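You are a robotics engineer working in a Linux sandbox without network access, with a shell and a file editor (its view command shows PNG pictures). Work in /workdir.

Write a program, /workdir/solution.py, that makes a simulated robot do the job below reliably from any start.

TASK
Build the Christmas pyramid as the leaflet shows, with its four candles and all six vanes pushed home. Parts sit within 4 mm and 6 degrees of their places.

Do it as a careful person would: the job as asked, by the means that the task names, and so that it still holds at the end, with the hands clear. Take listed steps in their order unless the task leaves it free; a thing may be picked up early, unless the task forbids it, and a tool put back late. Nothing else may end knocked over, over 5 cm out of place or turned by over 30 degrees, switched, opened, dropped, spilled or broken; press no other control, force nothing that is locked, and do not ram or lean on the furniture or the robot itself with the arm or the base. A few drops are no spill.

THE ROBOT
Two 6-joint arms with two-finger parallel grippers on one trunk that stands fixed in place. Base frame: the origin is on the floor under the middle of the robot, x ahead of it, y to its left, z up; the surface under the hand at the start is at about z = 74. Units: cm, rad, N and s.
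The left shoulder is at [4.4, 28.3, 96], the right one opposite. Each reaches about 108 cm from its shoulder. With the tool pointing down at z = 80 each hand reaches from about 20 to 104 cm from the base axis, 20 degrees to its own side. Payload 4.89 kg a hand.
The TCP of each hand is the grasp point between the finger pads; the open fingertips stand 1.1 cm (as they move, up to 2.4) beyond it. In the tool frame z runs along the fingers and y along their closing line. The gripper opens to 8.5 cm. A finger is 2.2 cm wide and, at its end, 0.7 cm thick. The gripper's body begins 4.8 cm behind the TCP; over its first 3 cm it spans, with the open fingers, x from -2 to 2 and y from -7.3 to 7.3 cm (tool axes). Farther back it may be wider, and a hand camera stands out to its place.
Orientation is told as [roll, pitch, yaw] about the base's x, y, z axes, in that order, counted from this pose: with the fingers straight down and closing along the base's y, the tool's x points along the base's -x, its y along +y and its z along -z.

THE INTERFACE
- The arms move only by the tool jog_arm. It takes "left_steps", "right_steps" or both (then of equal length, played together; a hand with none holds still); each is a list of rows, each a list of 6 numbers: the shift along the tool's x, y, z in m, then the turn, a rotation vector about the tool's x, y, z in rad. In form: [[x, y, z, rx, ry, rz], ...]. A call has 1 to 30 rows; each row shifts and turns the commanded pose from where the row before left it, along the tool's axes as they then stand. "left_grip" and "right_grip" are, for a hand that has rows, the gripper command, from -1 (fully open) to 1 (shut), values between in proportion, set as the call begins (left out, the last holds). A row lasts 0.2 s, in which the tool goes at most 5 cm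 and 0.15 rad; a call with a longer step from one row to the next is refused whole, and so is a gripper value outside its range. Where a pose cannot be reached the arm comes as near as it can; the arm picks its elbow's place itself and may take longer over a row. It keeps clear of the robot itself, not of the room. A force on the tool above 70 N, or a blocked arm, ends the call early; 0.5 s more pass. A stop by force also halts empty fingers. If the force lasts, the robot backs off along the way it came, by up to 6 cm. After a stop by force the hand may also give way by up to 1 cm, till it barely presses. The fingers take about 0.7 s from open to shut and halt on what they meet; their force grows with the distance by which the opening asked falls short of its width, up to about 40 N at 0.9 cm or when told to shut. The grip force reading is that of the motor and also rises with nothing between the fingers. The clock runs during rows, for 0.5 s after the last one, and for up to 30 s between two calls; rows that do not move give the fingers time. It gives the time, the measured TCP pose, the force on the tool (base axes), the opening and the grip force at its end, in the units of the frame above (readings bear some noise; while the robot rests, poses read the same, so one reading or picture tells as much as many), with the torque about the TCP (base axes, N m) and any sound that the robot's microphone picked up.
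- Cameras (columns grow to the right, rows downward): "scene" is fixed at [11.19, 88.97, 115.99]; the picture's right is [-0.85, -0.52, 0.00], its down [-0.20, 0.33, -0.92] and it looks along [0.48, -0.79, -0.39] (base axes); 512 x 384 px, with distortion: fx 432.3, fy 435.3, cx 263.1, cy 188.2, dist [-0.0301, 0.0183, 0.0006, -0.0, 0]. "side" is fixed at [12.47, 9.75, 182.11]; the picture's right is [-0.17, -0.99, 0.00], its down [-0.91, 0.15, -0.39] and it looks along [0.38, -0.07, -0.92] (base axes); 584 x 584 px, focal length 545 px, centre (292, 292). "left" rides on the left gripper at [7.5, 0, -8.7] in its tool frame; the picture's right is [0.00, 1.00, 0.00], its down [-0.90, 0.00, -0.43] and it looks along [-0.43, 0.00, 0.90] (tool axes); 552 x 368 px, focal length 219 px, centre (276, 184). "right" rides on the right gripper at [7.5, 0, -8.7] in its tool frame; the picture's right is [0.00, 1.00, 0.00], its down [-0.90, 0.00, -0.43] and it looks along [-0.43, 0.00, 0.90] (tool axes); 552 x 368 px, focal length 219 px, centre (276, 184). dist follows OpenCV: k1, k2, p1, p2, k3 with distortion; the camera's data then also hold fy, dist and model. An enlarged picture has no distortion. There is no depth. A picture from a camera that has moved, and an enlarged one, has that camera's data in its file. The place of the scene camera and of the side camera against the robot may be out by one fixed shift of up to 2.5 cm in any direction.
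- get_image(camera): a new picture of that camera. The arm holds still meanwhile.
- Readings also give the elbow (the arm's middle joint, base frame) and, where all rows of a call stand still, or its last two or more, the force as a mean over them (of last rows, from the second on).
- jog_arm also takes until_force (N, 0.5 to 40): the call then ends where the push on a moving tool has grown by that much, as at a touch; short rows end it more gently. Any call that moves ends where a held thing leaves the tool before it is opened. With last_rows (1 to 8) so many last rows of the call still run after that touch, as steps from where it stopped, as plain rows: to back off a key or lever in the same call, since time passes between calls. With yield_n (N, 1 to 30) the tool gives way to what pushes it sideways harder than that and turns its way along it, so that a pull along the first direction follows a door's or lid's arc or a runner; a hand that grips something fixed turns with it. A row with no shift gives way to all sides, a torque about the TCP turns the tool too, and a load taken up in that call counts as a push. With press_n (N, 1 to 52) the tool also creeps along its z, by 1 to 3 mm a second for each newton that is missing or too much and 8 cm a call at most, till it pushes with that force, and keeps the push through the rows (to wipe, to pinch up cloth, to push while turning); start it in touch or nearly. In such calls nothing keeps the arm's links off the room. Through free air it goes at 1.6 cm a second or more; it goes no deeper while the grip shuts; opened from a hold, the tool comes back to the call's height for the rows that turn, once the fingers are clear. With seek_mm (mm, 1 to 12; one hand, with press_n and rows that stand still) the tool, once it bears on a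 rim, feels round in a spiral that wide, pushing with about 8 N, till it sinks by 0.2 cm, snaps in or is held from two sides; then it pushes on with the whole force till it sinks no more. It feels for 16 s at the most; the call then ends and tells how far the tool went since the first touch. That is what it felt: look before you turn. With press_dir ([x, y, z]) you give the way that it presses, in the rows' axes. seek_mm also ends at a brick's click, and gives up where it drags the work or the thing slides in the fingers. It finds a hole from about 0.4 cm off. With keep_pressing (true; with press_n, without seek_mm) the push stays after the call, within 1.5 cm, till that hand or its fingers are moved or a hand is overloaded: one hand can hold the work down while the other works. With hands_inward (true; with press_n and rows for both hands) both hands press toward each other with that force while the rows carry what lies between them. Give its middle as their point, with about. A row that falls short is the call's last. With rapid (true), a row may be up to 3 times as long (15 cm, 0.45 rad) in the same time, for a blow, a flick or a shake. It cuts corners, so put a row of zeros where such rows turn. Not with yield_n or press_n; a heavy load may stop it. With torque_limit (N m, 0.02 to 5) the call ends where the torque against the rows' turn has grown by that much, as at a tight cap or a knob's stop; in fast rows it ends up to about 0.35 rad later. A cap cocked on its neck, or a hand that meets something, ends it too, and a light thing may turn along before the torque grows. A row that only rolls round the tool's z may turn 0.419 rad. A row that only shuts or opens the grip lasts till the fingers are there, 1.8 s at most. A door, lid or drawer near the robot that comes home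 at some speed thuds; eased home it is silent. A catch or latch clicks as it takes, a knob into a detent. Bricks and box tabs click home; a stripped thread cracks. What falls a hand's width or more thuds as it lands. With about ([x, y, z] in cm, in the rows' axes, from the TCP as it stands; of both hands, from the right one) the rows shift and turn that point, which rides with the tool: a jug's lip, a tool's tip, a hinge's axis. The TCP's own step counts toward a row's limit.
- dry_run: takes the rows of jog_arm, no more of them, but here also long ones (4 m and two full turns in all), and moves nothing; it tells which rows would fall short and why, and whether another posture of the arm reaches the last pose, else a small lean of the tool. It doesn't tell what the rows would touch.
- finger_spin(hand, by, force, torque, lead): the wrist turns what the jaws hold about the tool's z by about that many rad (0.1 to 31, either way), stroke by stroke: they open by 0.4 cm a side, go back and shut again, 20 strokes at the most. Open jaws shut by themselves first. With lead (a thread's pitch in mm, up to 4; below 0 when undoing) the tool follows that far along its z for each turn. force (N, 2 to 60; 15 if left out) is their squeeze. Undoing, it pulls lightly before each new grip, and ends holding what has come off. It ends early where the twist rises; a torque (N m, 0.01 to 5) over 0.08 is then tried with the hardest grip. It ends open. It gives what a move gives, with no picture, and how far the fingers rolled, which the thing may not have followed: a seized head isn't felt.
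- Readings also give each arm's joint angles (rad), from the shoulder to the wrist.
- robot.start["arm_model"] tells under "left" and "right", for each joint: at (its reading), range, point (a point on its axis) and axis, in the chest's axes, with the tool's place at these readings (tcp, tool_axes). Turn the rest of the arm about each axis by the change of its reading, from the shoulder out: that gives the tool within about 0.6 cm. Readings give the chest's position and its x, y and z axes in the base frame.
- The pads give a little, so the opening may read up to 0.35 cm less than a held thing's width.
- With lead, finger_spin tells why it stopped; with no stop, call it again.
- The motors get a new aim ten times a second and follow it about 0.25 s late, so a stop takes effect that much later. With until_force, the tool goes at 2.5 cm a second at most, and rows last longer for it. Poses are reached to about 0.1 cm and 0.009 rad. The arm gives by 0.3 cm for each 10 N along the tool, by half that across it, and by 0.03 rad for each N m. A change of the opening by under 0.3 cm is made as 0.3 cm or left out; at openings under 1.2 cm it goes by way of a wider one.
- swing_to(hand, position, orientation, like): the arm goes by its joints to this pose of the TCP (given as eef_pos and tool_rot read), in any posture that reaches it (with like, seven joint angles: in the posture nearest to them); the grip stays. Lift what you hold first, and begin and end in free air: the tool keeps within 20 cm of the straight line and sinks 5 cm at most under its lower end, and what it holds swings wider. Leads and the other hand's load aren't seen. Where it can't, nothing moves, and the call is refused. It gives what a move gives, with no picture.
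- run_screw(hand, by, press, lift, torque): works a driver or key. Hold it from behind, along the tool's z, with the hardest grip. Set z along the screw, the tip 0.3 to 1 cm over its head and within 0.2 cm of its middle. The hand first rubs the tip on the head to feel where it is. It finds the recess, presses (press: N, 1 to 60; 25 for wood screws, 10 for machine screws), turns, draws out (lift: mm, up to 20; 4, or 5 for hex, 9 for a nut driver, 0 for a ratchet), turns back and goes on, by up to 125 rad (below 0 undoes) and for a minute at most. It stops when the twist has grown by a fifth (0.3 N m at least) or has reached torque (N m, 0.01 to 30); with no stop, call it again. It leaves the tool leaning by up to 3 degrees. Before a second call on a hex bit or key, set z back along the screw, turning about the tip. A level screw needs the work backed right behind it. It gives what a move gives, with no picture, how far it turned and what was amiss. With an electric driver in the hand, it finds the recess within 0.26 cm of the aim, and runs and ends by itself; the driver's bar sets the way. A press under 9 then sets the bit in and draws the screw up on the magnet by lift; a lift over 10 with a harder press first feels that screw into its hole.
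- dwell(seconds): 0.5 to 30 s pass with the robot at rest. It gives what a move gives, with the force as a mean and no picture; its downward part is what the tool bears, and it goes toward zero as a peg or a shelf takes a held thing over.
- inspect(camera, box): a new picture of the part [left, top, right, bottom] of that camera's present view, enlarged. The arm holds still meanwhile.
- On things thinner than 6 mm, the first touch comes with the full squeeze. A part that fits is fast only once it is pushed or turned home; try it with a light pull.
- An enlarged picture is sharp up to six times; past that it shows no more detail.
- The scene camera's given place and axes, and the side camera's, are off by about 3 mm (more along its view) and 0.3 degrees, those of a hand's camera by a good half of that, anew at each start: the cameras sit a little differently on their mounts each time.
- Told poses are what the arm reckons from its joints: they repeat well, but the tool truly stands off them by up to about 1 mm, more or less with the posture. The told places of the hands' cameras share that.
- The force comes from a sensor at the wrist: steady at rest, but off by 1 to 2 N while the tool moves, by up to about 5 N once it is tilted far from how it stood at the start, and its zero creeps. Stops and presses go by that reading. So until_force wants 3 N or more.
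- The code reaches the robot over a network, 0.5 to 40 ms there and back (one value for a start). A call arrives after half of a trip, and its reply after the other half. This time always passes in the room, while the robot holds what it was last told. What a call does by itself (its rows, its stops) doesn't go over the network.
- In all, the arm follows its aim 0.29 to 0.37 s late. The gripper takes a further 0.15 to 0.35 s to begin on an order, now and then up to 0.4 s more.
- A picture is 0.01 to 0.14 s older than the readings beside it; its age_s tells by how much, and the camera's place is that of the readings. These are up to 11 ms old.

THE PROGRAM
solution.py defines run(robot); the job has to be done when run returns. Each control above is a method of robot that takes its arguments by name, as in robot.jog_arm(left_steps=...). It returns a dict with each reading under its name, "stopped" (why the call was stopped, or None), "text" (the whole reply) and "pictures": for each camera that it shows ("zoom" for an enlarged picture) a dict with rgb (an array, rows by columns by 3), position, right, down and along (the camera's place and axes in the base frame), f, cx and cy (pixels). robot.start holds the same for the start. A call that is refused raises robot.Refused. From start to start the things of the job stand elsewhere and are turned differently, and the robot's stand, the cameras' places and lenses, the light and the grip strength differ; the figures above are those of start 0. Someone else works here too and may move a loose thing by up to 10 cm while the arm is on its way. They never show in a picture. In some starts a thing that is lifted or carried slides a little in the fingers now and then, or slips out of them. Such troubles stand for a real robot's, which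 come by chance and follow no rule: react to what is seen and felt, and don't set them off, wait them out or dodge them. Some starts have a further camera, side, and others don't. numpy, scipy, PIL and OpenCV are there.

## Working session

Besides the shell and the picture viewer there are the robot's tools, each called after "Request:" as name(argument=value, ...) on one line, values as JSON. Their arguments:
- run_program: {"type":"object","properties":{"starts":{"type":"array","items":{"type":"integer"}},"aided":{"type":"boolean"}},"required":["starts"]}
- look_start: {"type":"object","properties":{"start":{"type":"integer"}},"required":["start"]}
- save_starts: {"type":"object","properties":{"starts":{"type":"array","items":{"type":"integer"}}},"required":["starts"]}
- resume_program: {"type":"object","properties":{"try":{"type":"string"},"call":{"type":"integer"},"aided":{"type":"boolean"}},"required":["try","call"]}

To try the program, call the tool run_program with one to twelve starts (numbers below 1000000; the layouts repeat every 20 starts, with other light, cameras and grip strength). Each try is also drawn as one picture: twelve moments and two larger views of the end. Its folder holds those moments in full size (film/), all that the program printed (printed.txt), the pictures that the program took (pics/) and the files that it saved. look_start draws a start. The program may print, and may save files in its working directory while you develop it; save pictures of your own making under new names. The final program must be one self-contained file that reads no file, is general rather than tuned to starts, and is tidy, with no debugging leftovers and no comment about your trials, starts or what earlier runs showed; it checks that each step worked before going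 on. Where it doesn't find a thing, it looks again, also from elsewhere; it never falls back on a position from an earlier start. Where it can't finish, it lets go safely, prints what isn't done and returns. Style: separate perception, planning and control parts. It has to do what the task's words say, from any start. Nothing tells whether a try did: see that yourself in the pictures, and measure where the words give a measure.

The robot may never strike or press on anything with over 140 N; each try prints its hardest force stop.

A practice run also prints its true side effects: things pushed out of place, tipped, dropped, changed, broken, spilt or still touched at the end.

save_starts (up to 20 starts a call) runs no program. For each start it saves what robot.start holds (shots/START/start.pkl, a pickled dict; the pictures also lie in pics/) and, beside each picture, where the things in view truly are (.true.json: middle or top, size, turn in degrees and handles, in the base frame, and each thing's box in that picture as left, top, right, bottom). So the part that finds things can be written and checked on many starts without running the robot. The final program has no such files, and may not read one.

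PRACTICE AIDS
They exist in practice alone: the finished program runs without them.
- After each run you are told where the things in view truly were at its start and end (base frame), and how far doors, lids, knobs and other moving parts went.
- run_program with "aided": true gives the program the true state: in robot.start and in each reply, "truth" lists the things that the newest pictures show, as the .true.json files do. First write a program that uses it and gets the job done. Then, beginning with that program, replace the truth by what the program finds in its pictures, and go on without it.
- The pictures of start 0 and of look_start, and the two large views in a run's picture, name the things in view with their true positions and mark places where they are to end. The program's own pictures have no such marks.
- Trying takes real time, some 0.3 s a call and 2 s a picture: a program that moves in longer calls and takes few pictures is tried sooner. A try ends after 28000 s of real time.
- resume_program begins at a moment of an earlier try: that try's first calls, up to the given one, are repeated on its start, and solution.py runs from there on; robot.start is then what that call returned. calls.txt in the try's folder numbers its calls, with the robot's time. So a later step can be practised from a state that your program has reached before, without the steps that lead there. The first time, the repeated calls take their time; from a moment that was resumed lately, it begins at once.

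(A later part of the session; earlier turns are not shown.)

```bash
cd /workdir; cat src/a_geom.py src/b_shape.py src/c_parts.py
```

```text
"""Builds the Christmas pyramid with two arms, in the order of its leaflet.

The file has five parts: geometry, solid models, perception, planning and control.
Lengths are in cm, angles in rad and forces in N; poses are 4 x 4 matrices.
"""
import collections
import functools
import itertools

import cv2
import numpy as np
from scipy.sparse.csgraph import dijkstra
from scipy.spatial import ConvexHull, Delaunay, cKDTree
from scipy.spatial.distance import cdist
from scipy.spatial.transform import Rotation

# ======================================================================================
# Geometry
# ======================================================================================

X, Y, Z = np.eye(3)
deg = np.radians


def unit(v):
    v = np.asarray(v, float)
    return v / np.maximum(np.linalg.norm(v, axis=-1, keepdims=True), 1e-12)


def turn(vector):
    """The rotation matrix of a rotation vector."""
    return cv2.Rodrigues(np.asarray(vector, float))[0]


def turn_vector(R):
    return Rotation.from_matrix(R).as_rotvec()


def pose(place=(0, 0, 0), R=None):
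    T = np.eye(4)
    T[:3, 3] = place
    if R is not None:
        T[:3, :3] = R
    return T


def spin(axis, angle):
    return pose(R=turn(np.asarray(axis, float) * angle))


def inverse(T):
    return pose(-T[:3, :3].T @ T[:3, 3], T[:3, :3].T)


def rigid(T):
    """The pose without the skew that rounding errors build up."""
    left, _, right = np.linalg.svd(T[:3, :3])
    return pose(T[:3, 3], left @ right)


def carry(T, points):
    """Points given in the frame T, in the frame that T is given in."""
    return np.asarray(points, float) @ T[:3, :3].T + T[:3, 3]


def shifted(T, offset):
    """The pose moved by an offset along the outer frame's axes."""
    return pose(offset) @ T


def heading(v):
    return np.arctan2(v[1], v[0])


def level(angle):
    return np.array([np.cos(angle), np.sin(angle), 0.0])


def circle(count):
    """That many level directions, evenly spaced."""
    angles = np.arange(count) * 2 * np.pi / count
    return np.column_stack([np.cos(angles), np.sin(angles), np.zeros(count)])


def thinned(points, spacing):
    """Indices that keep one point in each cell of a grid."""
    return np.unique(np.round(points / spacing), axis=0, return_index=True)[1]


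def wrap(angle, period=2 * np.pi):
    return (angle + period / 2) % period - period / 2


def angle_between(a, b):
    return np.arctan2(np.linalg.norm(np.cross(a, b)), np.dot(a, b))


def shortest_turn(a, b):
    """The smallest rotation that takes direction a to direction b."""
    axis = np.cross(unit(a), unit(b))
    if np.linalg.norm(axis) < 1e-9:
        axis = np.cross(a, X if abs(unit(a)[0]) < 0.9 else Y)
    return turn(unit(axis) * angle_between(a, b))


def frame_from(place, z, y):
    """A pose with that z axis and its y axis as near to y as can be."""
    z = unit(z)
    x = unit(np.cross(y, z))
    return pose(place, np.column_stack([x, np.cross(z, x), z]))


def apart(A, B):
    """Distance and angle between two poses."""
    return (np.linalg.norm(A[:3, 3] - B[:3, 3]),
            np.linalg.norm(turn_vector(A[:3, :3].T @ B[:3, :3])))


def between(A, B, share):
    """The pose that share of the straight way from A to B."""
    way = turn_vector(A[:3, :3].T @ B[:3, :3])
    return pose(A[:3, 3] + share * (B[:3, 3] - A[:3, 3]), A[:3, :3] @ turn(share * way))


# ======================================================================================
# Solid models
# ======================================================================================

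SKIN = 0.012  # solids are this much smaller than their edges, so as not to hide them


class Shape:
    """Cones about upright axes and convex hulls, with the edges and colours that they show."""

    def __init__(self, grain=0.5):
        self.grain = grain              # spacing of the surface points
        self.cones = np.zeros((0, 6))   # x, y, z0, z1, r0, r1
        self.hulls = []                 # rows of outward plane equations
        self.rims = []                  # x, y, z, r, normals (r, z) of the two faces that meet
        self.lines = []                 # both ends, normals of the two faces that meet
        self.points = np.zeros((0, 3))  # spread over the surface
        self.normals = np.zeros((0, 3))
        self.paints = np.zeros(0, int)

    def _cover(self, paint, points, normals):
        self.points = np.vstack([self.points, points])
        self.normals = np.vstack([self.normals, np.broadcast_to(normals, np.shape(points))])
        self.paints = np.append(self.paints, np.full(len(points), paint))

    def _steps(self, length):
        return int(np.ceil(length / self.grain))

    def turned(self, paint, profile, at=(0, 0), solid=True):
        """Adds a solid of revolution; the profile lists (radius, z) upward.

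        One that is not solid only takes up room: it shows no edges and hides nothing.
        """
        ring = np.array([(0, profile[0][1]), *profile, (0, profile[-1][1])], float)
        steps = np.diff(ring, axis=0)
        normals = unit(np.column_stack([steps[:, 1], -steps[:, 0]]))
        for start, step, (nr, nz) in zip(ring, steps, normals):
            for share in np.linspace(0, 1, self._steps(np.linalg.norm(step)), endpoint=False):
                r, z = start + share * step
                out = circle(max(1, self._steps(2 * np.pi * r)))
                self._cover(paint, (*at, z) + r * out, nr * out + nz * Z)
        if not solid:
            return self
        for (r0, z0), (r1, z1) in zip(profile, profile[1:]):
            if z1 > z0:
                self.cones = np.vstack([self.cones, [*at, z0, z1, r0, r1]])
        for (r, z), below, above in zip(profile, normals, normals[1:]):
            if r > 0.02:
                self.rims.append((*at, z, r, *below, *above))
        return self

    def bore(self, radius, z, at=(0, 0), facing=1):
        """Adds the rim of a hole in a level face."""
        self.rims.append((*at, z, radius, 0, facing, -1, 0))
        return self

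    def hull(self, paint, vertices):
        vertices = np.asarray(vertices, float)
        mesh = ConvexHull(vertices)
        self.hulls.append(np.unique(np.round(mesh.equations, 6), axis=0))
        for face, (corners, neighbours) in enumerate(zip(mesh.simplices, mesh.neighbors)):
            one, triangle = mesh.equations[face, :3], vertices[corners]
            count = self._steps(np.linalg.norm(triangle - np.roll(triangle, 1, axis=0), axis=1).max())
            i, j = np.triu_indices(count + 1)
            points = np.column_stack([i, j - i, count - j]) @ triangle / count
            self._cover(paint, points[thinned(points, self.grain)], one)
            for k, other in enumerate(neighbours):
                two = mesh.equations[other, :3]
                if other > face and one @ two < 0.9999:
                    self.lines.append((*vertices[np.delete(corners, k)], one, two))
        return self

    def box(self, paint, x, y, z):
        return self.hull(paint, list(itertools.product(x, y, z)))

    def opening(self, corners, normal):
        """Adds the outline of a hole in a face."""
        for a, b in zip(corners, np.roll(corners, -1, axis=0)):
            self.lines.append((a, b, unit(normal), unit(np.mean(corners, axis=0) - (a + b) / 2)))
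        return self

    def contour(self, eye, step):
        """Points and directions of the edges as seen from eye, and which of them bound the shape."""
        points, tangents, outer = [], [], []

        def segment(a, b, is_outer):
            count = max(1, int(round(np.linalg.norm(b - a) / step)))
            points.append(a + np.outer((np.arange(count) + 0.5) / count, b - a))
            tangents.append(np.tile(unit(b - a), (count, 1)))
            outer.append(np.full(count, is_outer))

        for x, y, z0, z1, r0, r1 in self.cones:
            aside = eye[:2] - (x, y)
            cosine = (r0 + (r1 - r0) * (eye[2] - z0) / (z1 - z0)) / max(np.hypot(*aside), 1e-6)
            if abs(cosine) < 1:
                for sign in (-1, 1):
                    out = level(heading(aside) + sign * np.arccos(cosine))
                    segment((x, y, z0) + r0 * out, (x, y, z1) + r1 * out, True)
        for x, y, z, r, ar, az, br, bz in self.rims:
            out = circle(max(10, int(2 * np.pi * r / step)))
            ring = (x, y, z) + r * out
            radial, rise = np.sum((eye - ring) * out, axis=1), eye[2] - z
            first, second = ar * radial + az * rise > 0, br * radial + bz * rise > 0
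            keep = (first != second) | (first & second & (ar * br + az * bz < 0.6))
            points.append(ring[keep])
            tangents.append(out[keep][:, [1, 0, 2]] * (-1, 1, 0))
            outer.append((first != second)[keep])
        for a, b, one, two in self.lines:
            first, second = (eye - a) @ one > 0, (eye - a) @ two > 0
            if first != second or (first and one @ two < 0.6):
                segment(a, b, first != second)
        return np.vstack(points), np.vstack(tangents), np.concatenate(outer)

    def hides(self, eye, points):
        """Which points lie in or behind the shape, as seen from eye."""
        rays = points - eye
        hidden = np.zeros(len(points), bool)
        if len(self.cones):
            x, y, z0, z1, r0, r1 = self.cones.T
            dx, dy = rays[:, :1], rays[:, 1:2]
            dz = np.where(np.abs(rays[:, 2:]) < 1e-9, 1e-9, rays[:, 2:])
            low, high = (z0 + SKIN - eye[2]) / dz, (z1 - SKIN - eye[2]) / dz
            enter, leave = np.maximum(np.minimum(low, high), 0), np.minimum(np.maximum(low, high), 1)
            slope = (r1 - r0) / (z1 - z0)
            ex, ey, er = eye[0] - x, eye[1] - y, r0 + slope * (eye[2] - z0) - SKIN * np.hypot(1, slope)
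            a = dx ** 2 + dy ** 2 - (slope * dz) ** 2
            b = ex * dx + ey * dy - er * slope * dz
            c = ex ** 2 + ey ** 2 - er ** 2
            nearest = np.clip(-b / np.where(np.abs(a) < 1e-9, 1e-9, a), enter, leave)
            inside = np.min([(a * t + 2 * b) * t + c for t in (enter, leave, nearest)], axis=0) < 0
            hidden |= np.any(inside & (enter < leave), axis=1)
        for planes in self.hulls:
            height = planes[:, :3] @ eye + planes[:, 3] + SKIN
            if height.max() < 0:    # the housing of the camera itself
                continue
            rate = rays @ planes[:, :3].T
            t = -height / np.where(np.abs(rate) < 1e-9, 1e-9, rate)
            enter = np.max(np.where(rate < -1e-9, t, 0), axis=1)
            leave = np.min(np.where(rate >= -1e-9, t, 1), axis=1)
            hidden |= np.maximum(enter, 0) < np.minimum(leave, 1)
        return hidden


TABLE, RACK, PLATE, DARK, PALE, RED, WHITE, GREEN, BRASS, BLACK, PAPER = range(11)   # paints
TABLE_TOP = 74.0

PLATE_TOP = 1.9
SEAT_FLOOR = 1.82
BEARING_TOP = 3.2
SOCKETS = [(-7.5, 0.0), (7.5, 0.0)]
SOCKET_TOP = 3.38
CUPS = [(x, y) for x in (-6.0, 6.0) for y in (-6.8, 6.8)]
CUP_TOP = 3.18
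LOWER_PEG = 1.8
PILLAR_SHOULDER = 11.71
PILLAR_TOP = 13.5
DISC_UNDERSIDE = 1.38
SHAFT_TOP = 16.7
BEAM_THICKNESS = 1.2
HUB_BORE = 2.32
TANG = 2.0
VANE_TIP = 9.4
VANE_RISE = deg(18)
VANE_PITCH = deg(27.7)
SLOT = pose((2.985, 0.0, 2.49)) @ spin(Y, -VANE_RISE)   # a slot's mouth on the hub; x points out of it


class Kind:
    """A sort of thing: its shape, its symmetry and the ways in which it can lie."""

    def __init__(self, name, shape, rests, twins=None, flat=False):
        self.name, self.shape = name, shape
        self.rests = [unit(up) for up in rests]   # directions in the part that may point up
        self.flat = flat                          # it only ever stands on the table itself
        self.floors = [0] if flat else [0, 0.7, 1.9]
        self.round = twins is None                # any turn about its z axis leaves it alike
        self.twins = twins or [np.eye(4)]         # else, the moves that do
        self.middle = (shape.points.min(axis=0) + shape.points.max(axis=0)) / 2
        self.radius = np.linalg.norm(shape.points - self.middle, axis=1).max()


def turns(axis, count):
    return [spin(axis, 2 * np.pi * k / count) for k in range(count)]


def leaning(*degrees):
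    return [turn(Y * deg(angle))[:, 2] for angle in degrees]


def base_kind():
    shape = Shape(0.7).turned(PLATE, [(11.6, 0), (11.6, 1.2), (11.2, PLATE_TOP)])
    shape.turned(BRASS, [(1.2, PLATE_TOP), (1.2, BEARING_TOP)]).bore(0.4, BEARING_TOP)
    for at in SOCKETS:
        shape.turned(PALE, [(1.5, PLATE_TOP), (1.5, SOCKET_TOP)], at).bore(0.7, SOCKET_TOP, at)
    for at in CUPS:
        shape.turned(BRASS, [(1.88, PLATE_TOP), (1.88, 2.0), (1.16, 2.0), (1.16, CUP_TOP)], at)
        shape.bore(0.715, CUP_TOP, at)
    return Kind("base", shape, [Z], turns(Z, 2), flat=True)


def turntable_kind():
    shape = Shape().turned(BRASS, [(0.2, 0), (0.3, 0.1), (0.3, DISC_UNDERSIDE)])
    shape.turned(WHITE, [(5.0, DISC_UNDERSIDE), (5.0, 2.03), (4.88, 2.15)])
    shape.turned(GREEN, [(4.6, 2.5), (4.3, 4.1), (3.4, 7.2), (2.2, 4.1)], solid=False)
    shape.turned(DARK, [(0.78, 2.15), (0.78, 10.58)])
    shape.turned(BRASS, [(0.3, 10.58), (0.3, SHAFT_TOP - 0.12), (0.18, SHAFT_TOP)])
    return Kind("turntable", shape, leaning(0, 17, 108))


def pillar_kind():
    shape = Shape().turned(DARK, [
        (0.56, 0), (0.68, 0.12), (0.68, LOWER_PEG), (1.07, LOWER_PEG), (1.07, 2.54), (0.86, 2.94),
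        (1.03, 4.2), (1.03, 9.4), (0.84, 10.45), (1.07, 10.8), (1.07, PILLAR_SHOULDER),
        (0.487, PILLAR_SHOULDER), (0.487, 13.31), (0.3, PILLAR_TOP)])
    return Kind("pillar", shape, leaning(0, 90))


def candle_kind():
    shape = Shape().turned(RED, [(0.586, 0), (0.686, 0.1), (0.686, 6.59), (0.195, 7.4)])
    return Kind("candle", shape, leaning(0, 90))


def beam_kind():
    half = BEAM_THICKNESS / 2
    shape = Shape().box(PALE, (-9.5, 9.5), (-1.4, 1.4), (-half, half))
    for side in (-1, 1):
        shape.bore(0.35, side * half, facing=side)
        for at in SOCKETS:
            shape.bore(0.54, side * half, at, side)
    return Kind("beam", shape, [Z, Y], [a @ b for a in turns(Z, 2) for b in turns(X, 2)])


def hub_kind():
    shape = Shape().turned(DARK, [(1.1, 0), (1.1, 1.0), (3.456, 1.0), (2.755, 3.18)])
    shape.turned(BRASS, [(0.745, 3.18), (0.745, 5.1), (0.49, 5.37)])
    mouth = [(3.07, -0.47, 2.143), (3.07, 0.47, 2.143), (2.88, 0.47, 2.731), (2.88, -0.47, 2.731)]
    for twin in turns(Z, 6):
        shape.opening(carry(twin, mouth), carry(twin, (1, 0, 0.32)))
    return Kind("hub", shape, leaning(0, 23, 108, 136), turns(Z, 6))


def vane_kind():
    shape = Shape().box(PALE, (-TANG, 0), (-0.45, 0.45), (-0.27, 0.27))
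    shape.box(PALE, (0, 2.97), (-0.6, 0.6), (-0.56, 0.56))
    outline = [(2.7, 1.4), (8.4, 2.42), (8.9, 2.28), (9.25, 1.96), (VANE_TIP, 1.5)]
    blade = [(x, y, z) for x, half in outline for y in (-half, half) for z in (-0.115, 0.115)]
    shape.hull(PALE, carry(spin(X, VANE_PITCH), blade))
    return Kind("vane", shape, [turn(X * VANE_PITCH) @ (-0.1, 0, 1)], turns(X, 2))


def candle_rack_kind():
    shape = Shape(0.8).box(RACK, (-9.25, 9.25), (-12.5, 12.5), (0, 1.9))
    return Kind("candle rack", shape, [Z], turns(Z, 2), flat=True)


def vane_rack_kind():
    shape = Shape(0.7).box(RACK, (-18.4, 9.6), (-5.0, 5.0), (0, 0.8))
    section = [(0, 0.8), (2.63, 0.8), (2.63, 2.26), (2.14, 3.64), (0, 2.96)]
    for side in (-1, 1):
        shape.hull(RACK, [(x, side * y, z) for x in (-9, 9) for y, z in section])
    shape.turned(BRASS, [(0.25, 0.8), (0.25, 2.9)], (-14.4, 0))
    return Kind("vane rack", shape, [Z], [np.eye(4)], flat=True)


def leaflet_kind():
    board = [(x + thick, y, z) for x, z in ((0, 0), (14.7, 26.4)) for y in (-21.2, 21.2) for thick in (0, 0.3)]
    shape = Shape(1.2).hull(PAPER, board)
    return Kind("leaflet", shape, [Z], [np.eye(4)], flat=True)


BASE, TURNTABLE, PILLAR, CANDLE = base_kind(), turntable_kind(), pillar_kind(), candle_kind()
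BEAM, HUB, VANE = beam_kind(), hub_kind(), vane_kind()
CANDLE_RACK, VANE_RACK, LEAFLET = candle_rack_kind(), vane_rack_kind(), leaflet_kind()

RACKED = {  # for the parts that come in a rack: its kind, and their places in it, whichever way round it stands
    CANDLE: (CANDLE_RACK, [side @ pose((-6.8, y, 0.6)) for side in turns(Z, 2) for y in (-9.6, -3.4, 2.8, 9.0)]),
    PILLAR: (CANDLE_RACK, [side @ pose((6.3, y, 0.6)) for side in turns(Z, 2) for y in (-9.45, -3.0)]),
    VANE: (VANE_RACK, [side @ pose((x, 2.42, 2.87)) @ spin(Z, np.pi / 2) @ spin(Y, -deg(16.7))
                       for side in turns(Z, 2) for x in (-7.2, 0, 7.2)])}

OPEN = 8.5
FINGER_THICKNESS = 0.67


def fingertip(width):
    """How far the fingertips stand beyond the TCP at that opening."""
    return np.sqrt(5.7 ** 2 - (width / 2 - 0.62) ** 2) - 3.22


def gripper_boxes(width):
    """Low and high corners of the boxes that hold the hand's +y half, in the tool frame."""
    inner, tip = width / 2, fingertip(width)
    return np.array([
        [(-1.1, inner, tip - 3.74), (1.1, inner + FINGER_THICKNESS, tip)],
        [(-0.75, inner, -4.8), (0.75, inner + 1.4, tip - 0.7)],
        [(-1.4, inner, -4.8), (1.4, inner + 3.0, tip - 3.8)],
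        [(-2.0, inner, -4.8), (2.0, inner + 4.3, tip - 5.6)],
        [(-2.0, -7.0, -7.8), (2.0, 7.0, -4.8)],
        [(-4.3, -6.5, -11.0), (4.3, 6.5, -7.8)],
        [(-4.3, -4.3, -20.0), (4.3, 4.3, -11.0)],
        [(4.3, -2.2, -12.5), (9.3, 2.2, -7.3)]])


@functools.lru_cache(maxsize=None)
def gripper_kind(width):
    """The hand at that opening."""
    shape = Shape(1.0)
    for low, high in gripper_boxes(width):
        for side in (1, -1) if low[1] >= 0 else (1,):
            shape.box(BLACK, (low[0], high[0]), (side * low[1], side * high[1]), (low[2], high[2]))
    return Kind("hand", shape, [], [np.eye(4)])


def pads_kind(width):
    """The finger pads alone, with their rounded tips."""
    shape = Shape(1.0)
    outline = [(1.1, 3.74), (1.1, 0.42), (1.04, 0.21), (0.89, 0.06), (0.68, 0)]
    for side in (1, -1):
        shape.hull(BLACK, [(sign * x, side * (width / 2 + y), fingertip(width) - back)
                           for x, back in outline for sign in (1, -1) for y in (0, FINGER_THICKNESS)])
    return Kind("pads", shape, [], [np.eye(4)])


class Link:
    """A frame that hangs on another one, or else on the room."""

    def __init__(self, offset, parent=None):
        self.offset, self.parent = offset, parent

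    @property
    def pose(self):
        return self.offset if self.parent is None else self.parent.pose @ self.offset

    def place(self, T):
        self.offset = rigid(T if self.parent is None else inverse(self.parent.pose) @ T)

    def hang_on(self, parent):
        T, self.parent = self.pose, parent
        self.place(T)

    def chain(self):
        return [self] + (self.parent.chain() if self.parent else [])


class Thing(Link):
    def __init__(self, kind, offset, parent=None):
        super().__init__(offset, parent)
        self.kind = kind

    @property
    def middle(self):
        return carry(self.pose, self.kind.middle)

    @property
    def points(self):
        return carry(self.pose, self.kind.shape.points)

    def hides(self, eye, points):
        """Which points lie in or behind the thing, as seen from eye."""
        back = inverse(self.pose)
        eye, points = carry(back, eye), carry(back, points)
        aside = np.cross(unit(points - eye), self.kind.middle - eye)
        hidden = np.sum(aside ** 2, axis=1) < self.kind.radius ** 2
        if hidden.any():
            hidden[hidden] = self.kind.shape.hides(eye, points[hidden])
        return hidden


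class Seat(Link):
    """The place of a part in the pyramid; a part that sits there hangs on it."""

    def __init__(self, kind, offset, parent, depth, hosts=(), aside=0.0, press=2.5, play=(0.03, 0.008)):
        super().__init__(offset, parent)
        self.kind, self.part, self.nominal = kind, None, offset
        self.depth = depth      # how far out the part has to be to come free
        self.hosts = hosts      # the seats of the parts that take this one, if it isn't the base that does
        self.aside = aside      # how far aside the part has to be for the hand's camera to see past it
        self.press = press      # the push that shows it to be home
        self.play = play        # how far it may shift and tilt once it is there
        self.way = X if kind is VANE else Z

    @property
    def outward(self):
        return self.pose[:3, :3] @ self.way

    @property
    def mouth(self):
        return self.pose[:3, 3] + (0 if self.kind is VANE else self.depth) * self.outward

    def reset(self):
        """Back to the drawing, but for the turn about its axis."""
        turned = inverse(self.nominal) @ self.offset
        self.offset = self.nominal @ spin(Z, heading(turned[:3, 0]) if self.kind is HUB else 0)

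    def take(self, part):
        self.part, part.parent, part.offset = part, self, np.eye(4)


def leaflet(base):
    """The seats in the order in which the leaflet fills them; opposite vanes follow each other, for balance."""
    turntable = Seat(TURNTABLE, pose((0, 0, SEAT_FLOOR)), base, BEARING_TOP - SEAT_FLOOR, play=(0.05, 0.015))
    pillars = [Seat(PILLAR, pose((*at, SEAT_FLOOR)), base, SOCKET_TOP - SEAT_FLOOR) for at in SOCKETS]
    candles = [Seat(CANDLE, pose((*at, SEAT_FLOOR)), base, CUP_TOP - SEAT_FLOOR, press=8.0) for at in CUPS]
    beam = Seat(BEAM, pose((0, 0, SEAT_FLOOR + PILLAR_SHOULDER + BEAM_THICKNESS / 2)), base,
                SHAFT_TOP - PILLAR_SHOULDER, [turntable, *pillars], aside=3.5)
    hub = Seat(HUB, pose((0, 0, SHAFT_TOP - HUB_BORE)), turntable, HUB_BORE, [turntable, beam], aside=5.5,
               play=(0.1, 0.025))
    vanes = [Seat(VANE, HUB.twins[k] @ SLOT, hub, TANG, [hub], press=1.0, play=(0.05, 0.04)) for k in (0, 3, 1, 4, 2, 5)]
    return [turntable, *pillars, *candles, beam, hub, *vanes]
```

```bash
cd /workdir; cat src/d_fit.py; 
```

```text
# ======================================================================================
# Perception: fitting the models to the edges in pictures
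# ======================================================================================

FAINT = 1.5         # edges weaker than this are grain
PIXEL_NOISE = 1.5
DIRECTIONS = 8      # edges are sorted into so many directions


class View:
    """A picture from a hand's camera, with where the hands stood for it."""

    def __init__(self, picture, tool, mount, hands):
        self.tool, self.mount, self.hands = Link(tool), mount, hands
        self.rgb = np.asarray(picture["rgb"])
        self.size = np.array(self.rgb.shape[1::-1])
        self.focal, self.centre = picture["f"], np.array([picture["cx"], picture["cy"]]) - 0.5
        lab = cv2.cvtColor(self.rgb.astype(np.float32) / 255, cv2.COLOR_RGB2Lab)
        self.lab = cv2.GaussianBlur(lab, (0, 0), 0.8)
        self.chances = None

    @property
    def pose(self):
        return self.tool.offset @ self.mount.offset

    @property
    def eye(self):
        return self.pose[:3, 3]

    def project(self, points):
        local = carry(inverse(self.pose), points)
        return self.centre + self.focal * local[..., :2] / np.maximum(local[..., 2:], 1e-3)

    def within(self, pixels, border=3):
        return np.all((pixels > border) & (pixels < self.size - 1 - border), axis=-1)

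    def scale(self, point):
        """Pixels to the cm at that point."""
        return self.focal / np.linalg.norm(point - self.eye)

    def sees(self, points, things):
        seen = self.within(self.project(points))
        for thing in [*self.hands, *things]:
            seen[seen] = ~thing.hides(self.eye, points[seen])
        return seen

    def edge_distance(self):
        """For each direction of an edge, how far each pixel lies from such an edge."""
        du, dv = (cv2.Sobel(self.lab, cv2.CV_32F, *order, scale=1 / 8) for order in ((1, 0), (0, 1)))
        uu, uv, vv = (cv2.GaussianBlur(np.sum(a * b, axis=2), (0, 0), 0.8)
                      for a, b in ((du, du), (du, dv), (dv, dv)))
        angle, strength = np.arctan2(2 * uv, uu - vv) / 2, np.sqrt(np.hypot(uu - vv, 2 * uv))
        ridge = cv2.Canny((20 * strength * np.cos(angle)).astype(np.int16),
                          (20 * strength * np.sin(angle)).astype(np.int16), 20 * FAINT, 30 * FAINT, L2gradient=True)
        maps = []
        for k in range(DIRECTIONS):
            alike = np.abs(wrap(angle - k * np.pi / DIRECTIONS, np.pi)) < np.pi / DIRECTIONS
            maps.append(cv2.distanceTransform(np.uint8(~alike | (ridge == 0)), cv2.DIST_L2, 3))
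        return np.array(maps)

    def lookup(self, maps, layers, pixels):
        u, v = np.moveaxis(np.clip(np.rint(pixels), 0, self.size - 1).astype(int), -1, 0)
        return maps[layers, v, u]

    def edges_near(self, pixels, normals, window):
        """For each pixel, how far along its normal the likeliest edge lies, and its strength."""
        steps = np.arange(-window - 1.5, window + 1.6, 0.5)
        line = pixels[:, None] + normals[:, None] * steps[:, None]
        along = normals[:, None, ::-1] * (-1, 1)
        profile = sum(cv2.remap(self.lab, (line + aside * along).astype(np.float32), None,
                                cv2.INTER_LINEAR, borderMode=cv2.BORDER_REPLICATE)
                      for aside in (-1.5, 0, 1.5)) / 3
        slope = np.linalg.norm(profile[:, 2:] - profile[:, :-2], axis=2)
        before, here, after, steps = slope[:, :-2], slope[:, 1:-1], slope[:, 2:], steps[2:-2]
        merit = (here >= before) * (here > after) * here / (here + 3) * np.exp(-1.4 * (steps / window) ** 2)
        best = np.arange(len(pixels)), merit.argmax(axis=1)
        bend = np.minimum(before[best] - 2 * here[best] + after[best], -1e-6)
        offset = steps[best[1]] + 0.5 * np.clip(0.5 * (before[best] - after[best]) / bend, -1, 1)
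        return offset, np.where(merit[best] > 0, here[best], 0)


class Outline:
    """The edges of a thing that a view should show, in the thing's own frame."""

    def __init__(self, view, thing, things, spacing):
        self.view, self.thing = view, thing
        eye = carry(inverse(thing.pose), view.eye)
        points, tangents, outer = thing.kind.shape.contour(eye, spacing / view.scale(thing.middle))
        seen = view.sees(carry(thing.pose, points), {thing, *things})
        self.points, self.tangents, self.outer = points[seen], tangents[seen], outer[seen]

    def __len__(self):
        return len(self.points)

    def in_picture(self):
        """The points in the room, their pixels and the edges' normals there."""
        T = self.thing.pose
        points = carry(T, self.points)
        pixels = self.view.project(points)
        along = unit(self.view.project(carry(T, self.points + 0.01 * self.tangents)) - pixels)
        return points, pixels, along[:, ::-1] * (-1, 1)

    def nearness(self, tolerance, pixels=None):
        """How many of the points have a like edge within that many pixels, the nearer ones counting more."""
        _, own, normals = self.in_picture()
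        layers = np.rint(np.arctan2(normals[:, 1], normals[:, 0]) * DIRECTIONS / np.pi).astype(int) % DIRECTIONS
        distance = self.view.lookup(self.view.edge_distance, layers, own if pixels is None else pixels)
        return np.sum(np.maximum(0, 1 - distance / max(tolerance, 2.0)), axis=-1)


def outlines(views, shown, things, spacing=4.0):
    """What the views should show of some things; one that hangs on a view's tool is in that view alone."""
    tools = [view.tool for view in views]
    found = (Outline(view, thing, things, spacing) for view in views for thing in shown
             if thing.parent is view.tool or thing.parent not in tools)
    return [outline for outline in found if len(outline) > 3]


class Slack:
    """How far a link may be from where it is believed: three shifts and three turns of a frame."""

    def __init__(self, link, shifts, twists, frame=None):
        self.link, self.start = link, link.offset
        self.spread = np.maximum(np.r_[np.ones(3) * shifts, np.ones(3) * twists], 1e-5)
        self.pivot = np.eye(4) if frame is None else inverse(link.pose) @ frame
        self.taken = np.zeros(6)

    def take(self, amounts):
        self.taken = amounts
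        self.link.offset = rigid(self.start @ self.pivot @ pose(amounts[:3], turn(amounts[3:])) @ inverse(self.pivot))

    def acts_on(self, outline):
        """The frame in which the link moves the outline against its camera, and the sign."""
        view = outline.view
        if self.link is view.mount:
            return view.pose @ self.pivot, -1
        sign = (self.link in outline.thing.chain()) - (self.link is view.tool)
        return self.link.pose @ self.pivot, sign


def fit(views, shown, slacks, things, windows=(5, 4, 3, 2.5, 2, 2)):
    """Moves the links within their slack till the models' edges lie on those in the pictures."""
    stiffness = np.concatenate([slack.spread for slack in slacks]) ** -2.0
    for index, window in enumerate(windows):
        if index % 3 == 0:
            drawn = outlines(views, shown, things)
        taken = np.concatenate([slack.taken for slack in slacks])
        matrix, pull = np.diag(stiffness), -stiffness * taken
        for outline in drawn:
            view = outline.view
            points, pixels, normals = outline.in_picture()
            offset, strength = view.edges_near(pixels, normals, window)
            weight = (strength > FAINT) * strength / (strength + 3) / PIXEL_NOISE ** 2
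            weight *= np.clip(1 - (offset / (1.1 * window)) ** 2, 0, 1) ** 2
            depth = (points - view.eye) @ view.pose[:3, 2]
            gradient = np.column_stack([view.focal * normals, -np.sum(normals * (pixels - view.centre), axis=1)])
            gradient = gradient @ view.pose[:3, :3].T / depth[:, None]
            jacobian = np.zeros((len(points), len(taken)))
            for k, slack in enumerate(slacks):
                frame, sign = slack.acts_on(outline)
                if sign:
                    lever = np.cross(points - frame[:3, 3], gradient)
                    jacobian[:, 6 * k:6 * k + 6] = sign * np.hstack([gradient @ frame[:3, :3], lever @ frame[:3, :3]])
            matrix += jacobian.T @ (jacobian * weight[:, None])
            pull += jacobian.T @ (weight * offset)
        for slack, amounts in zip(slacks, (taken + np.linalg.solve(matrix, pull)).reshape(-1, 6)):
            slack.take(amounts)


def scan(views, shown, slack, things, rounds=4, tries=600):
    """Tries many places within one slack and moves its link to the one where most edges agree."""
    drawn = outlines(views, shown, things, spacing=7.0)
    reach = max([np.abs(moved_pixels(outline, slack, np.diag(slack.spread)) - outline.in_picture()[1]).mean(axis=1).max()
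                 for outline in drawn], default=0)
    dice = np.random.default_rng(0)
    seeds, spread = slack.taken[None], slack.spread
    for _ in range(rounds):
        trials = np.vstack([seeds, seeds[dice.integers(len(seeds), size=tries)] + spread * dice.normal(size=(tries, 6))])
        near = sum(outline.nearness(0.5 * reach, moved_pixels(outline, slack, trials - slack.taken)) for outline in drawn)
        score = near / (1 + sum(map(len, drawn))) - 0.004 * np.sum((trials / slack.spread) ** 2, axis=1)
        seeds, spread, reach = trials[np.argsort(-score)[:12]], spread * 0.45, reach * 0.45
    slack.take(seeds[0])


def moved_pixels(outline, slack, amounts):
    """Where the outline's points would appear for each row of further small moves of the link."""
    frame, sign = slack.acts_on(outline)
    points = carry(outline.thing.pose, outline.points) - frame[:3, 3]
    turned = Rotation.from_rotvec(sign * amounts[:, 3:] @ frame[:3, :3].T).as_matrix()
    places = frame[:3, 3] + sign * amounts[:, :3] @ frame[:3, :3].T
    return outline.view.project(points @ turned.transpose(0, 2, 1) + places[:, None])


def edge_support(views, thing, things):
    """The share of the thing's visible silhouette that has an edge right under it."""
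    hits = []
    for outline in outlines(views, [thing], things):
        _, pixels, normals = outline.in_picture()
        offset, strength = outline.view.edges_near(pixels, normals, 3.0)
        tolerance = max(0.9, 0.035 * outline.view.scale(thing.middle))
        hits.extend(((np.abs(offset) < tolerance) & (strength > FAINT))[outline.outer])
    return np.sum(hits) / (len(hits) + 2)
```

```bash
cd /workdir; cat src/e_find.py; 
```

```text
# ======================================================================================
# Perception: finding things by their colours
# ======================================================================================

# Each paint's log(R/G), log(G/B) and log brightness against the table's, then their spreads.
PAINTS = np.array([
    (0.00, 0.00, 0.00, 0.035, 0.035, 0.35),    # TABLE
    (0.21, 0.23, 0.10, 0.035, 0.045, 0.40),    # RACK
    (0.49, 0.39, -0.14, 0.045, 0.06, 0.25),    # PLATE
    (0.44, 0.32, -0.45, 0.075, 0.08, 0.28),    # DARK
    (0.34, 0.48, 0.20, 0.050, 0.09, 0.35),     # PALE
    (1.10, 0.17, -0.30, 0.330, 0.11, 0.40),    # RED
    (0.12, 0.115, 0.40, 0.04, 0.04, 0.35),    # WHITE
    (-0.28, 0.50, -0.45, 0.120, 0.14, 0.35),   # GREEN
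    (0.45, 0.92, -0.30, 0.120, 0.28, 0.45),    # BRASS
    (0.15, 0.15, -0.85, 0.080, 0.08, 0.28),    # BLACK
    (0.165, 0.18, 0.62, 0.03, 0.035, 0.22),    # PAPER
], np.float32)
KINDRED = {DARK: PLATE, PLATE: DARK, WHITE: PAPER, PAPER: WHITE}   # paints that shade makes alike
CELL = 0.5
WORK_AREA = np.array([(12.0, -72.0), (105.0, 78.0)])


def tones(view):
    r, g, b = np.moveaxis(np.log(cv2.GaussianBlur(view.rgb.astype(np.float32), (0, 0), 0.9) + 8), 2, 0)
    return np.dstack([r - g, g - b, (r + g + b) / 3])


def table_tone(views):
    """The commonest colour over the middle of the work area, as one camera shows it."""
    spots = np.array(list(itertools.product(np.arange(40, 80, 1.5), np.arange(-45, 55, 1.5), [TABLE_TOP])))
    found = np.vstack([view.lookup(tones(view)[None], 0, view.project(spots[view.sees(spots, [])])) for view in views])
    sample = found[::len(found) // 400 + 1]
    alike = np.linalg.norm(found[:, None, :2] - sample[:, :2], axis=2) < 0.04
    return np.median(found[alike[:, alike.sum(axis=0).argmax()]], axis=0)


def paint_chances(view):
    """For each paint, how likely each pixel shows it."""
    if view.chances is None:
        tone = tones(view) - view.mount.table_tone
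        likely = np.array([(1 + np.sum(((tone - paint[:3]) / paint[3:]) ** 2, axis=2) / 8) ** -5 for paint in PAINTS])
        view.chances = likely / (likely.sum(axis=0) + 0.004)
    return view.chances


def colour_support(views, thing, things):
    """How much of the thing's visible surface has one of its own colours."""
    shape, hits = thing.kind.shape, []
    paints = np.unique([*shape.paints, *(KINDRED.get(paint, paint) for paint in set(shape.paints))])
    pick = np.flatnonzero(shape.paints != GREEN)[::len(shape.points) // 300 + 1]
    points, normals = thing.points[pick], shape.normals[pick] @ thing.pose[:3, :3].T
    for view in views:
        facing = points[np.sum(unit(view.eye - points) * normals, axis=1) > 0.4]
        pixels = view.project(facing[view.sees(facing, {thing, *things})])
        hits.extend(view.lookup(paint_chances(view), paints[:, None], pixels).sum(axis=0))
    return np.sum(hits) / (len(hits) + 1)


def support(views, thing, things):
    """From 0 to 1, how well the pictures bear out that the thing is there."""
    return edge_support(views, thing, things) * min(1.0, colour_support(views, thing, things) / 0.6)


class Evidence:
    """What colour the views give to each cell of the space over the table."""

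    def __init__(self, views, things):
        self.views, self.layers = views, {}
        self.size = tuple(int(n) for n in (WORK_AREA[1] - WORK_AREA[0]) / CELL)
        self.weights = [self._unexplained(view, things) for view in views]
        blue = np.uint8(self.layer(TABLE, 0) > 0.5)
        patches = cv2.findContours(cv2.morphologyEx(blue, cv2.MORPH_OPEN, np.ones((7, 7))),
                                   cv2.RETR_EXTERNAL, cv2.CHAIN_APPROX_SIMPLE)[0]
        self.on_table = np.zeros_like(blue)
        if patches:
            largest = max(map(cv2.contourArea, patches))
            outline = np.vstack([patch for patch in patches if cv2.contourArea(patch) > 0.15 * largest])
            cv2.fillConvexPoly(self.on_table, cv2.convexHull(outline), 1)
        self.on_table = cv2.dilate(self.on_table, np.ones((9, 9)))

    @staticmethod
    def _unexplained(view, things):
        """For each paint, the pixels that no known thing of that paint accounts for; then those not behind a hand."""
        free = np.ones((len(PAINTS) + 1, *view.size[::-1]), np.uint8)
        for thing in [*things, *view.hands]:
            points, paints = thing.points, thing.kind.shape.paints
            depth = (points - view.eye) @ view.pose[:3, 2]
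            pixels = view.project(points)
            keep = (depth > 3) & view.within(pixels, -20)
            radii = np.ceil(0.6 * thing.kind.shape.grain * view.focal / depth[keep]).astype(int)
            for pixel, radius, paint in zip(np.rint(pixels[keep]).astype(int).tolist(), radii.tolist(), paints[keep]):
                cv2.circle(free[-1 if thing in view.hands else paint], pixel, radius, 0, -1)
        return free

    def layer(self, paint, storey):
        """The mean chance of a paint over the views, in one level slice of cells."""
        if (paint, storey) not in self.layers:
            total, count = 0, 0
            for view, free in zip(self.views, self.weights):
                corner = (*WORK_AREA[0], TABLE_TOP + storey * CELL)
                lens = np.array([[view.focal, 0, view.centre[0]], [0, view.focal, view.centre[1]], [0, 0, 1]])
                to_pixels = lens @ view.pose[:3, :3].T @ np.column_stack([CELL * X, CELL * Y, corner - view.eye])
                both = np.dstack([paint_chances(view)[paint] * free[paint] * free[-1], free[-1]])
                both = cv2.warpPerspective(both, to_pixels, self.size, flags=cv2.INTER_LINEAR | cv2.WARP_INVERSE_MAP)
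                total, count = total + both[..., 0], count + both[..., 1]
            self.layers[paint, storey] = (total + 0.05) / (count + 0.25)
        return self.layers[paint, storey]

    def _scores(self, points, paints, weights):
        """The weighted evidence for some coloured points, shifted to every cell of the table."""
        columns, rows = self.size
        score = np.zeros((rows, columns), np.float32)
        for (i, j, storey), paint, weight in zip(np.rint(points / CELL).astype(int).tolist(), paints, weights):
            source = self.layer(paint, storey)[max(j, 0):rows + min(j, 0), max(i, 0):columns + min(i, 0)]
            score[max(-j, 0):rows + min(-j, 0), max(-i, 0):columns + min(-i, 0)] += np.float32(weight) * source
        return score * self.on_table

    def candidates(self, kind, count):
        """The likeliest poses of a thing of that kind, best first."""
        found = []
        for up in kind.rests:
            points, paints, weights, lowest = template(kind, up)
            upright = up[2] > 0.999
            period = np.pi if upright and len(kind.twins) > 1 else 2 * np.pi
            steps = 1 if upright and (kind.round or len(kind.twins) > 4) else int(period * min(kind.radius, 16) / 1.1)
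            for yaw, floor in itertools.product(np.arange(steps) * period / steps, kind.floors):
                T = pose((0, 0, floor - lowest)) @ spin(Z, yaw)
                score = self._scores(carry(T, points), paints, weights)
                for _ in range(min(count, 5)):
                    _, best, _, cell = cv2.minMaxLoc(score)
                    place = (*(WORK_AREA[0] + CELL * np.array(cell)), TABLE_TOP)
                    found.append((best, shifted(T, place) @ pose(R=shortest_turn(up, Z)) @ pose(-kind.middle)))
                    cv2.circle(score, cell, int(3 / CELL), 0, -1)
        chosen = []
        for best, T in sorted(found, key=lambda item: -item[0]):
            if best > 0.15 and len(chosen) < count and all(pose_gap(kind, T, other) > max(1.1, 0.15 * kind.radius) for other in chosen):
                chosen.append(T)
        return chosen


def template(kind, up):
    """Points in and round a thing that lies with that side up, about its middle, with their paints and weights."""
    shape, R = kind.shape, shortest_turn(up, Z)
    points, normals = (shape.points - kind.middle) @ R.T, shape.normals @ R.T
    lowest = points[:, 2].min()
    dice = np.random.default_rng(0)
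    height = points[:, 2] - lowest if kind.flat else np.zeros(len(points))
    inside = np.flatnonzero((normals[:, 2] > -0.4) & (height < 7))
    share = np.bincount(shape.paints[inside])[shape.paints[inside]] ** -0.5
    inside = dice.choice(inside, 90, p=share / share.sum())
    beside = points + (2.0 if kind.flat else 1.2) * unit(normals * (1, 1, 0))
    clear = (np.abs(normals[:, 2] - 0.2) < 0.6) & (height < 2) & (cKDTree(points).query(beside)[0] > 0.9)
    outside = dice.choice(np.flatnonzero(clear), 50)
    return (np.vstack([points[inside] - 0.25 * normals[inside], beside[outside]]),
            shape.paints[np.r_[inside, outside]], np.r_[np.full(90, 1 / 90), np.full(50, -0.7 / 50)], lowest)


def pose_gap(kind, A, B):
    """How far the points of a thing lie from each other in two poses, its symmetry aside."""
    points = kind.shape.points[::len(kind.shape.points) // 40]
    if kind.round:
        points = points * Z
    return min(np.linalg.norm(carry(A @ twin, points) - carry(B, points), axis=1).max() for twin in kind.twins)


def loose_slack(thing, shift):
    """The slack of a thing that lies about: one that lies flat only slides and turns."""
    twist = min(shift / thing.kind.radius, 0.3)
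    frame = pose(thing.middle)
    if thing.kind.flat:
        return Slack(thing, (shift, shift, 0.1), (0, 0, twist), frame)
    return Slack(thing, (shift, shift, 0.6 * shift), twist, frame)


def settle_on(views, thing, things, shift):
    """Fits a thing that is about that far from where it is believed; gives the pictures' support."""
    slack = loose_slack(thing, shift)
    scan(views, [thing], slack, things)
    fit(views, [thing], [slack], things)
    return support(views, thing, things)


def overlaps(thing, things):
    """Whether the thing would take up the room of another."""
    points = thing.points[::3]
    for other in things:
        if np.linalg.norm(other.middle - thing.middle) < other.kind.radius + thing.kind.radius:
            if np.mean(cKDTree(other.points).query(points)[0] < 0.6) > (0.3 if other.kind is thing.kind else 0.7):
                return True
    return False


BORNE_OUT = 0.45


def is_shown(views, thing, things):
    return sum(map(len, outlines(views, [thing], things))) > 60


def is_doubtful(views, thing, things):
    """Whether the views bear a thing out so poorly that it wants a closer look."""
    if thing.kind.flat or not is_shown(views, thing, things):
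        return False
    return support(views, thing, things) < (0.3 if thing.parent else 0.62)


def is_absent(views, thing, things):
    return is_shown(views, thing, things) and support(views, thing, things) < 0.2


def is_still_there(views, thing, things):
    """Fits a thing anew about its known place; one that the views don't show is taken to have stayed."""
    if not is_shown(views, thing, things):
        return True
    known = thing.offset
    if best_fit(views, thing, things, [loose_slack(thing, 0.3)]) > BORNE_OUT:
        return True
    thing.offset = known
    return False


def find_base(views, base, things):
    """Looks for the base, with what stands on it, all over the table; tells whether it was found."""
    best = (BORNE_OUT, base.offset)
    known, others = base.pose, [thing for thing in things if base not in thing.chain()]
    for T in Evidence(views, others).candidates(BASE, 10):
        base.place(min((T @ twin for twin in BASE.twins), key=lambda T: apart(T, known)[1]))
        best = max(best, (settle_on(views, base, things, 0.6), base.offset), key=lambda item: item[0])
    base.offset = best[1]
    return best[0] > BORNE_OUT


def search(views, kind, count, things):
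    """Up to that many things of a kind that the views show, besides the known things."""
    found = []

    def try_places(places):
        tried = [Thing(kind, T) for T in places]
        scores = [settle_on(views, thing, things + found, 0.6) for thing in tried]
        for k in np.argsort(scores)[::-1]:
            if scores[k] > BORNE_OUT and len(found) < count and not overlaps(tried[k], things + found):
                found.append(tried[k])

    rack, places = RACKED.get(kind, (None, []))
    try_places([thing.pose @ place for thing in things if thing.kind is rack for place in places])
    if len(found) < count:
        try_places(Evidence(views, things + found).candidates(kind, 5 * (count - len(found)) + 3))
    return found


# ======================================================================================
# Perception: measuring from close by
# ======================================================================================

def best_fit(views, thing, things, slacks):
    """Fits a thing within the narrowest of some slacks, unless a wider one explains the pictures better."""
    best = (-1.0, None)
    for slack in slacks:
        slack.link.offset = slack.start
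        scan(views, [thing], slack, things)
        fit(views, [thing], [slack], things)
        borne = support(views, thing, things)
        if borne > best[0] + 0.04:
            best = (borne, slack.link.offset)
    slack.link.offset = best[1]
    return best[0]


def locate(views, thing, things):
    """Measures where a loose thing lies; gives the pictures' support."""
    return best_fit(views, thing, things, [loose_slack(thing, shift) for shift in (0.25, 0.7, 1.6)])


def grip_slack(part, scale=1.0):
    """The slack of a held part, which can only slide and turn between the pads."""
    return Slack(part, (0.25 * scale, 0.04, 0.25 * scale), (0.015, 0.05 * scale, 0.015),
                 part.parent.pose @ pose((0, 0, 1)))


def seat_slack(seat, twist=0.0):
    shift, tilt = seat.play
    return Slack(seat, shift, (tilt, tilt, twist))


def base_slack(base):
    return Slack(base, (0.15, 0.15, 0.1), (0.002, 0.002, 0.01))


def set_flat(thing):
    thing.offset = pose((*thing.offset[:2, 3], TABLE_TOP)) @ spin(Z, heading(thing.offset[:3, 0]))


def slot_contrast(views, hub, things):
    """How much darker than the wood beside them the hub's open slots look, summed over slots and views."""
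    spots = [(0, y, z) for y in (-0.6, 0.6, -0.36, 0, 0.36) for z in (-0.2, 0.05)]
    total = 0.0
    for view, twin in itertools.product(views, HUB.twins):
        mouth = hub.pose @ twin @ SLOT
        if unit(view.eye - mouth[:3, 3]) @ mouth[:3, 0] > 0.3:
            points = carry(mouth, spots)
            seen = view.sees(points, [thing for thing in things if thing is not hub]).reshape(5, 2).all(axis=1)
            light = view.lookup(view.lab[None, ..., 0], 0, view.project(points)).reshape(5, 2).mean(axis=1) + 2
            if seen[2:].all() and seen[:2].any():
                total += max(0.0, 1 - light[2:].mean() / light[:2][seen[:2]].min()) * seen[:2].mean()
    return total


def turn_rotor(views, seat, things, span):
    """Turns the hub's seat by up to so many degrees, till its vanes and its open slots fit the pictures."""
    vanes = [thing for thing in things if thing.kind is VANE and seat in thing.chain()]
    rotor = [thing for thing in things if seat in thing.chain()]

    def merit(angle, tolerance):
        seat.offset = start @ spin(Z, deg(angle))
        total = slot_contrast(views, seat.part, things) - 0.025 * min(abs(angle), 10)
        for vane in vanes:
            drawn = outlines(views, [vane], rotor, spacing=7.0)
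            near = sum(outline.nearness(tolerance * outline.view.scale(vane.middle)) for outline in drawn)
            total += near / (sum(map(len, drawn)) + 15)
        return total

    start = seat.offset
    coarse = max(np.arange(-span, span + 1, 3.0), key=lambda angle: merit(angle, 0.45))
    fine = max(coarse + np.arange(-2.0, 2.5), key=lambda angle: merit(angle, 0.3))
    seat.offset = start @ spin(Z, deg(fine))


def measure_seat(views, seat, base, things, part):
    """Fits the things that make up a seat, and a part in or near it, to the own and the other hand's view."""
    hosts, slacks = [host.part for host in seat.hosts], [seat_slack(host) for host in seat.hosts]
    if seat.kind is not VANE:
        hosts, slacks = [base, *hosts], [base_slack(base), *slacks]
    sway = Slack(views[1].tool, 0.1, 0.002)
    scan(views[:1], hosts, slacks[0], things)
    scan(views[1:], hosts, sway, things)
    for slack in slacks[1:]:
        scan(views, [slack.link.part], slack, things)
    if seat.kind is VANE:
        fit(views, hosts, [*slacks, sway], things, (8, 6, 4))
        turn_rotor(views, seat.parent, things, 30)
        slacks = [seat_slack(seat.parent, 0.03)]
    loose = Slack(part, 0.15, 0.04) if part.parent is seat else grip_slack(part)
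    scan(views, [part], loose, things)
    fit(views, hosts + [part], [*slacks, sway, loose], things, (8, 6, 4, 3, 2.5, 2, 2, 2))
    return edge_support(views, hosts[0], things), edge_support(views, part, things)


def misfit(seat):
    """How far the seated part stands out of its seat, how far beside it, and its tilt."""
    offset = seat.part.offset
    out = offset[:3, 3] @ seat.way
    tilt = angle_between(offset[:3, :3] @ seat.way, seat.way)
    return out, np.linalg.norm(offset[:3, 3] - out * seat.way), tilt


def is_home(seat):
    out, beside, tilt = misfit(seat)
    return out < (0.17 if seat.kind is VANE else 0.28) and beside < 0.35 and tilt < deg(5.5)
```

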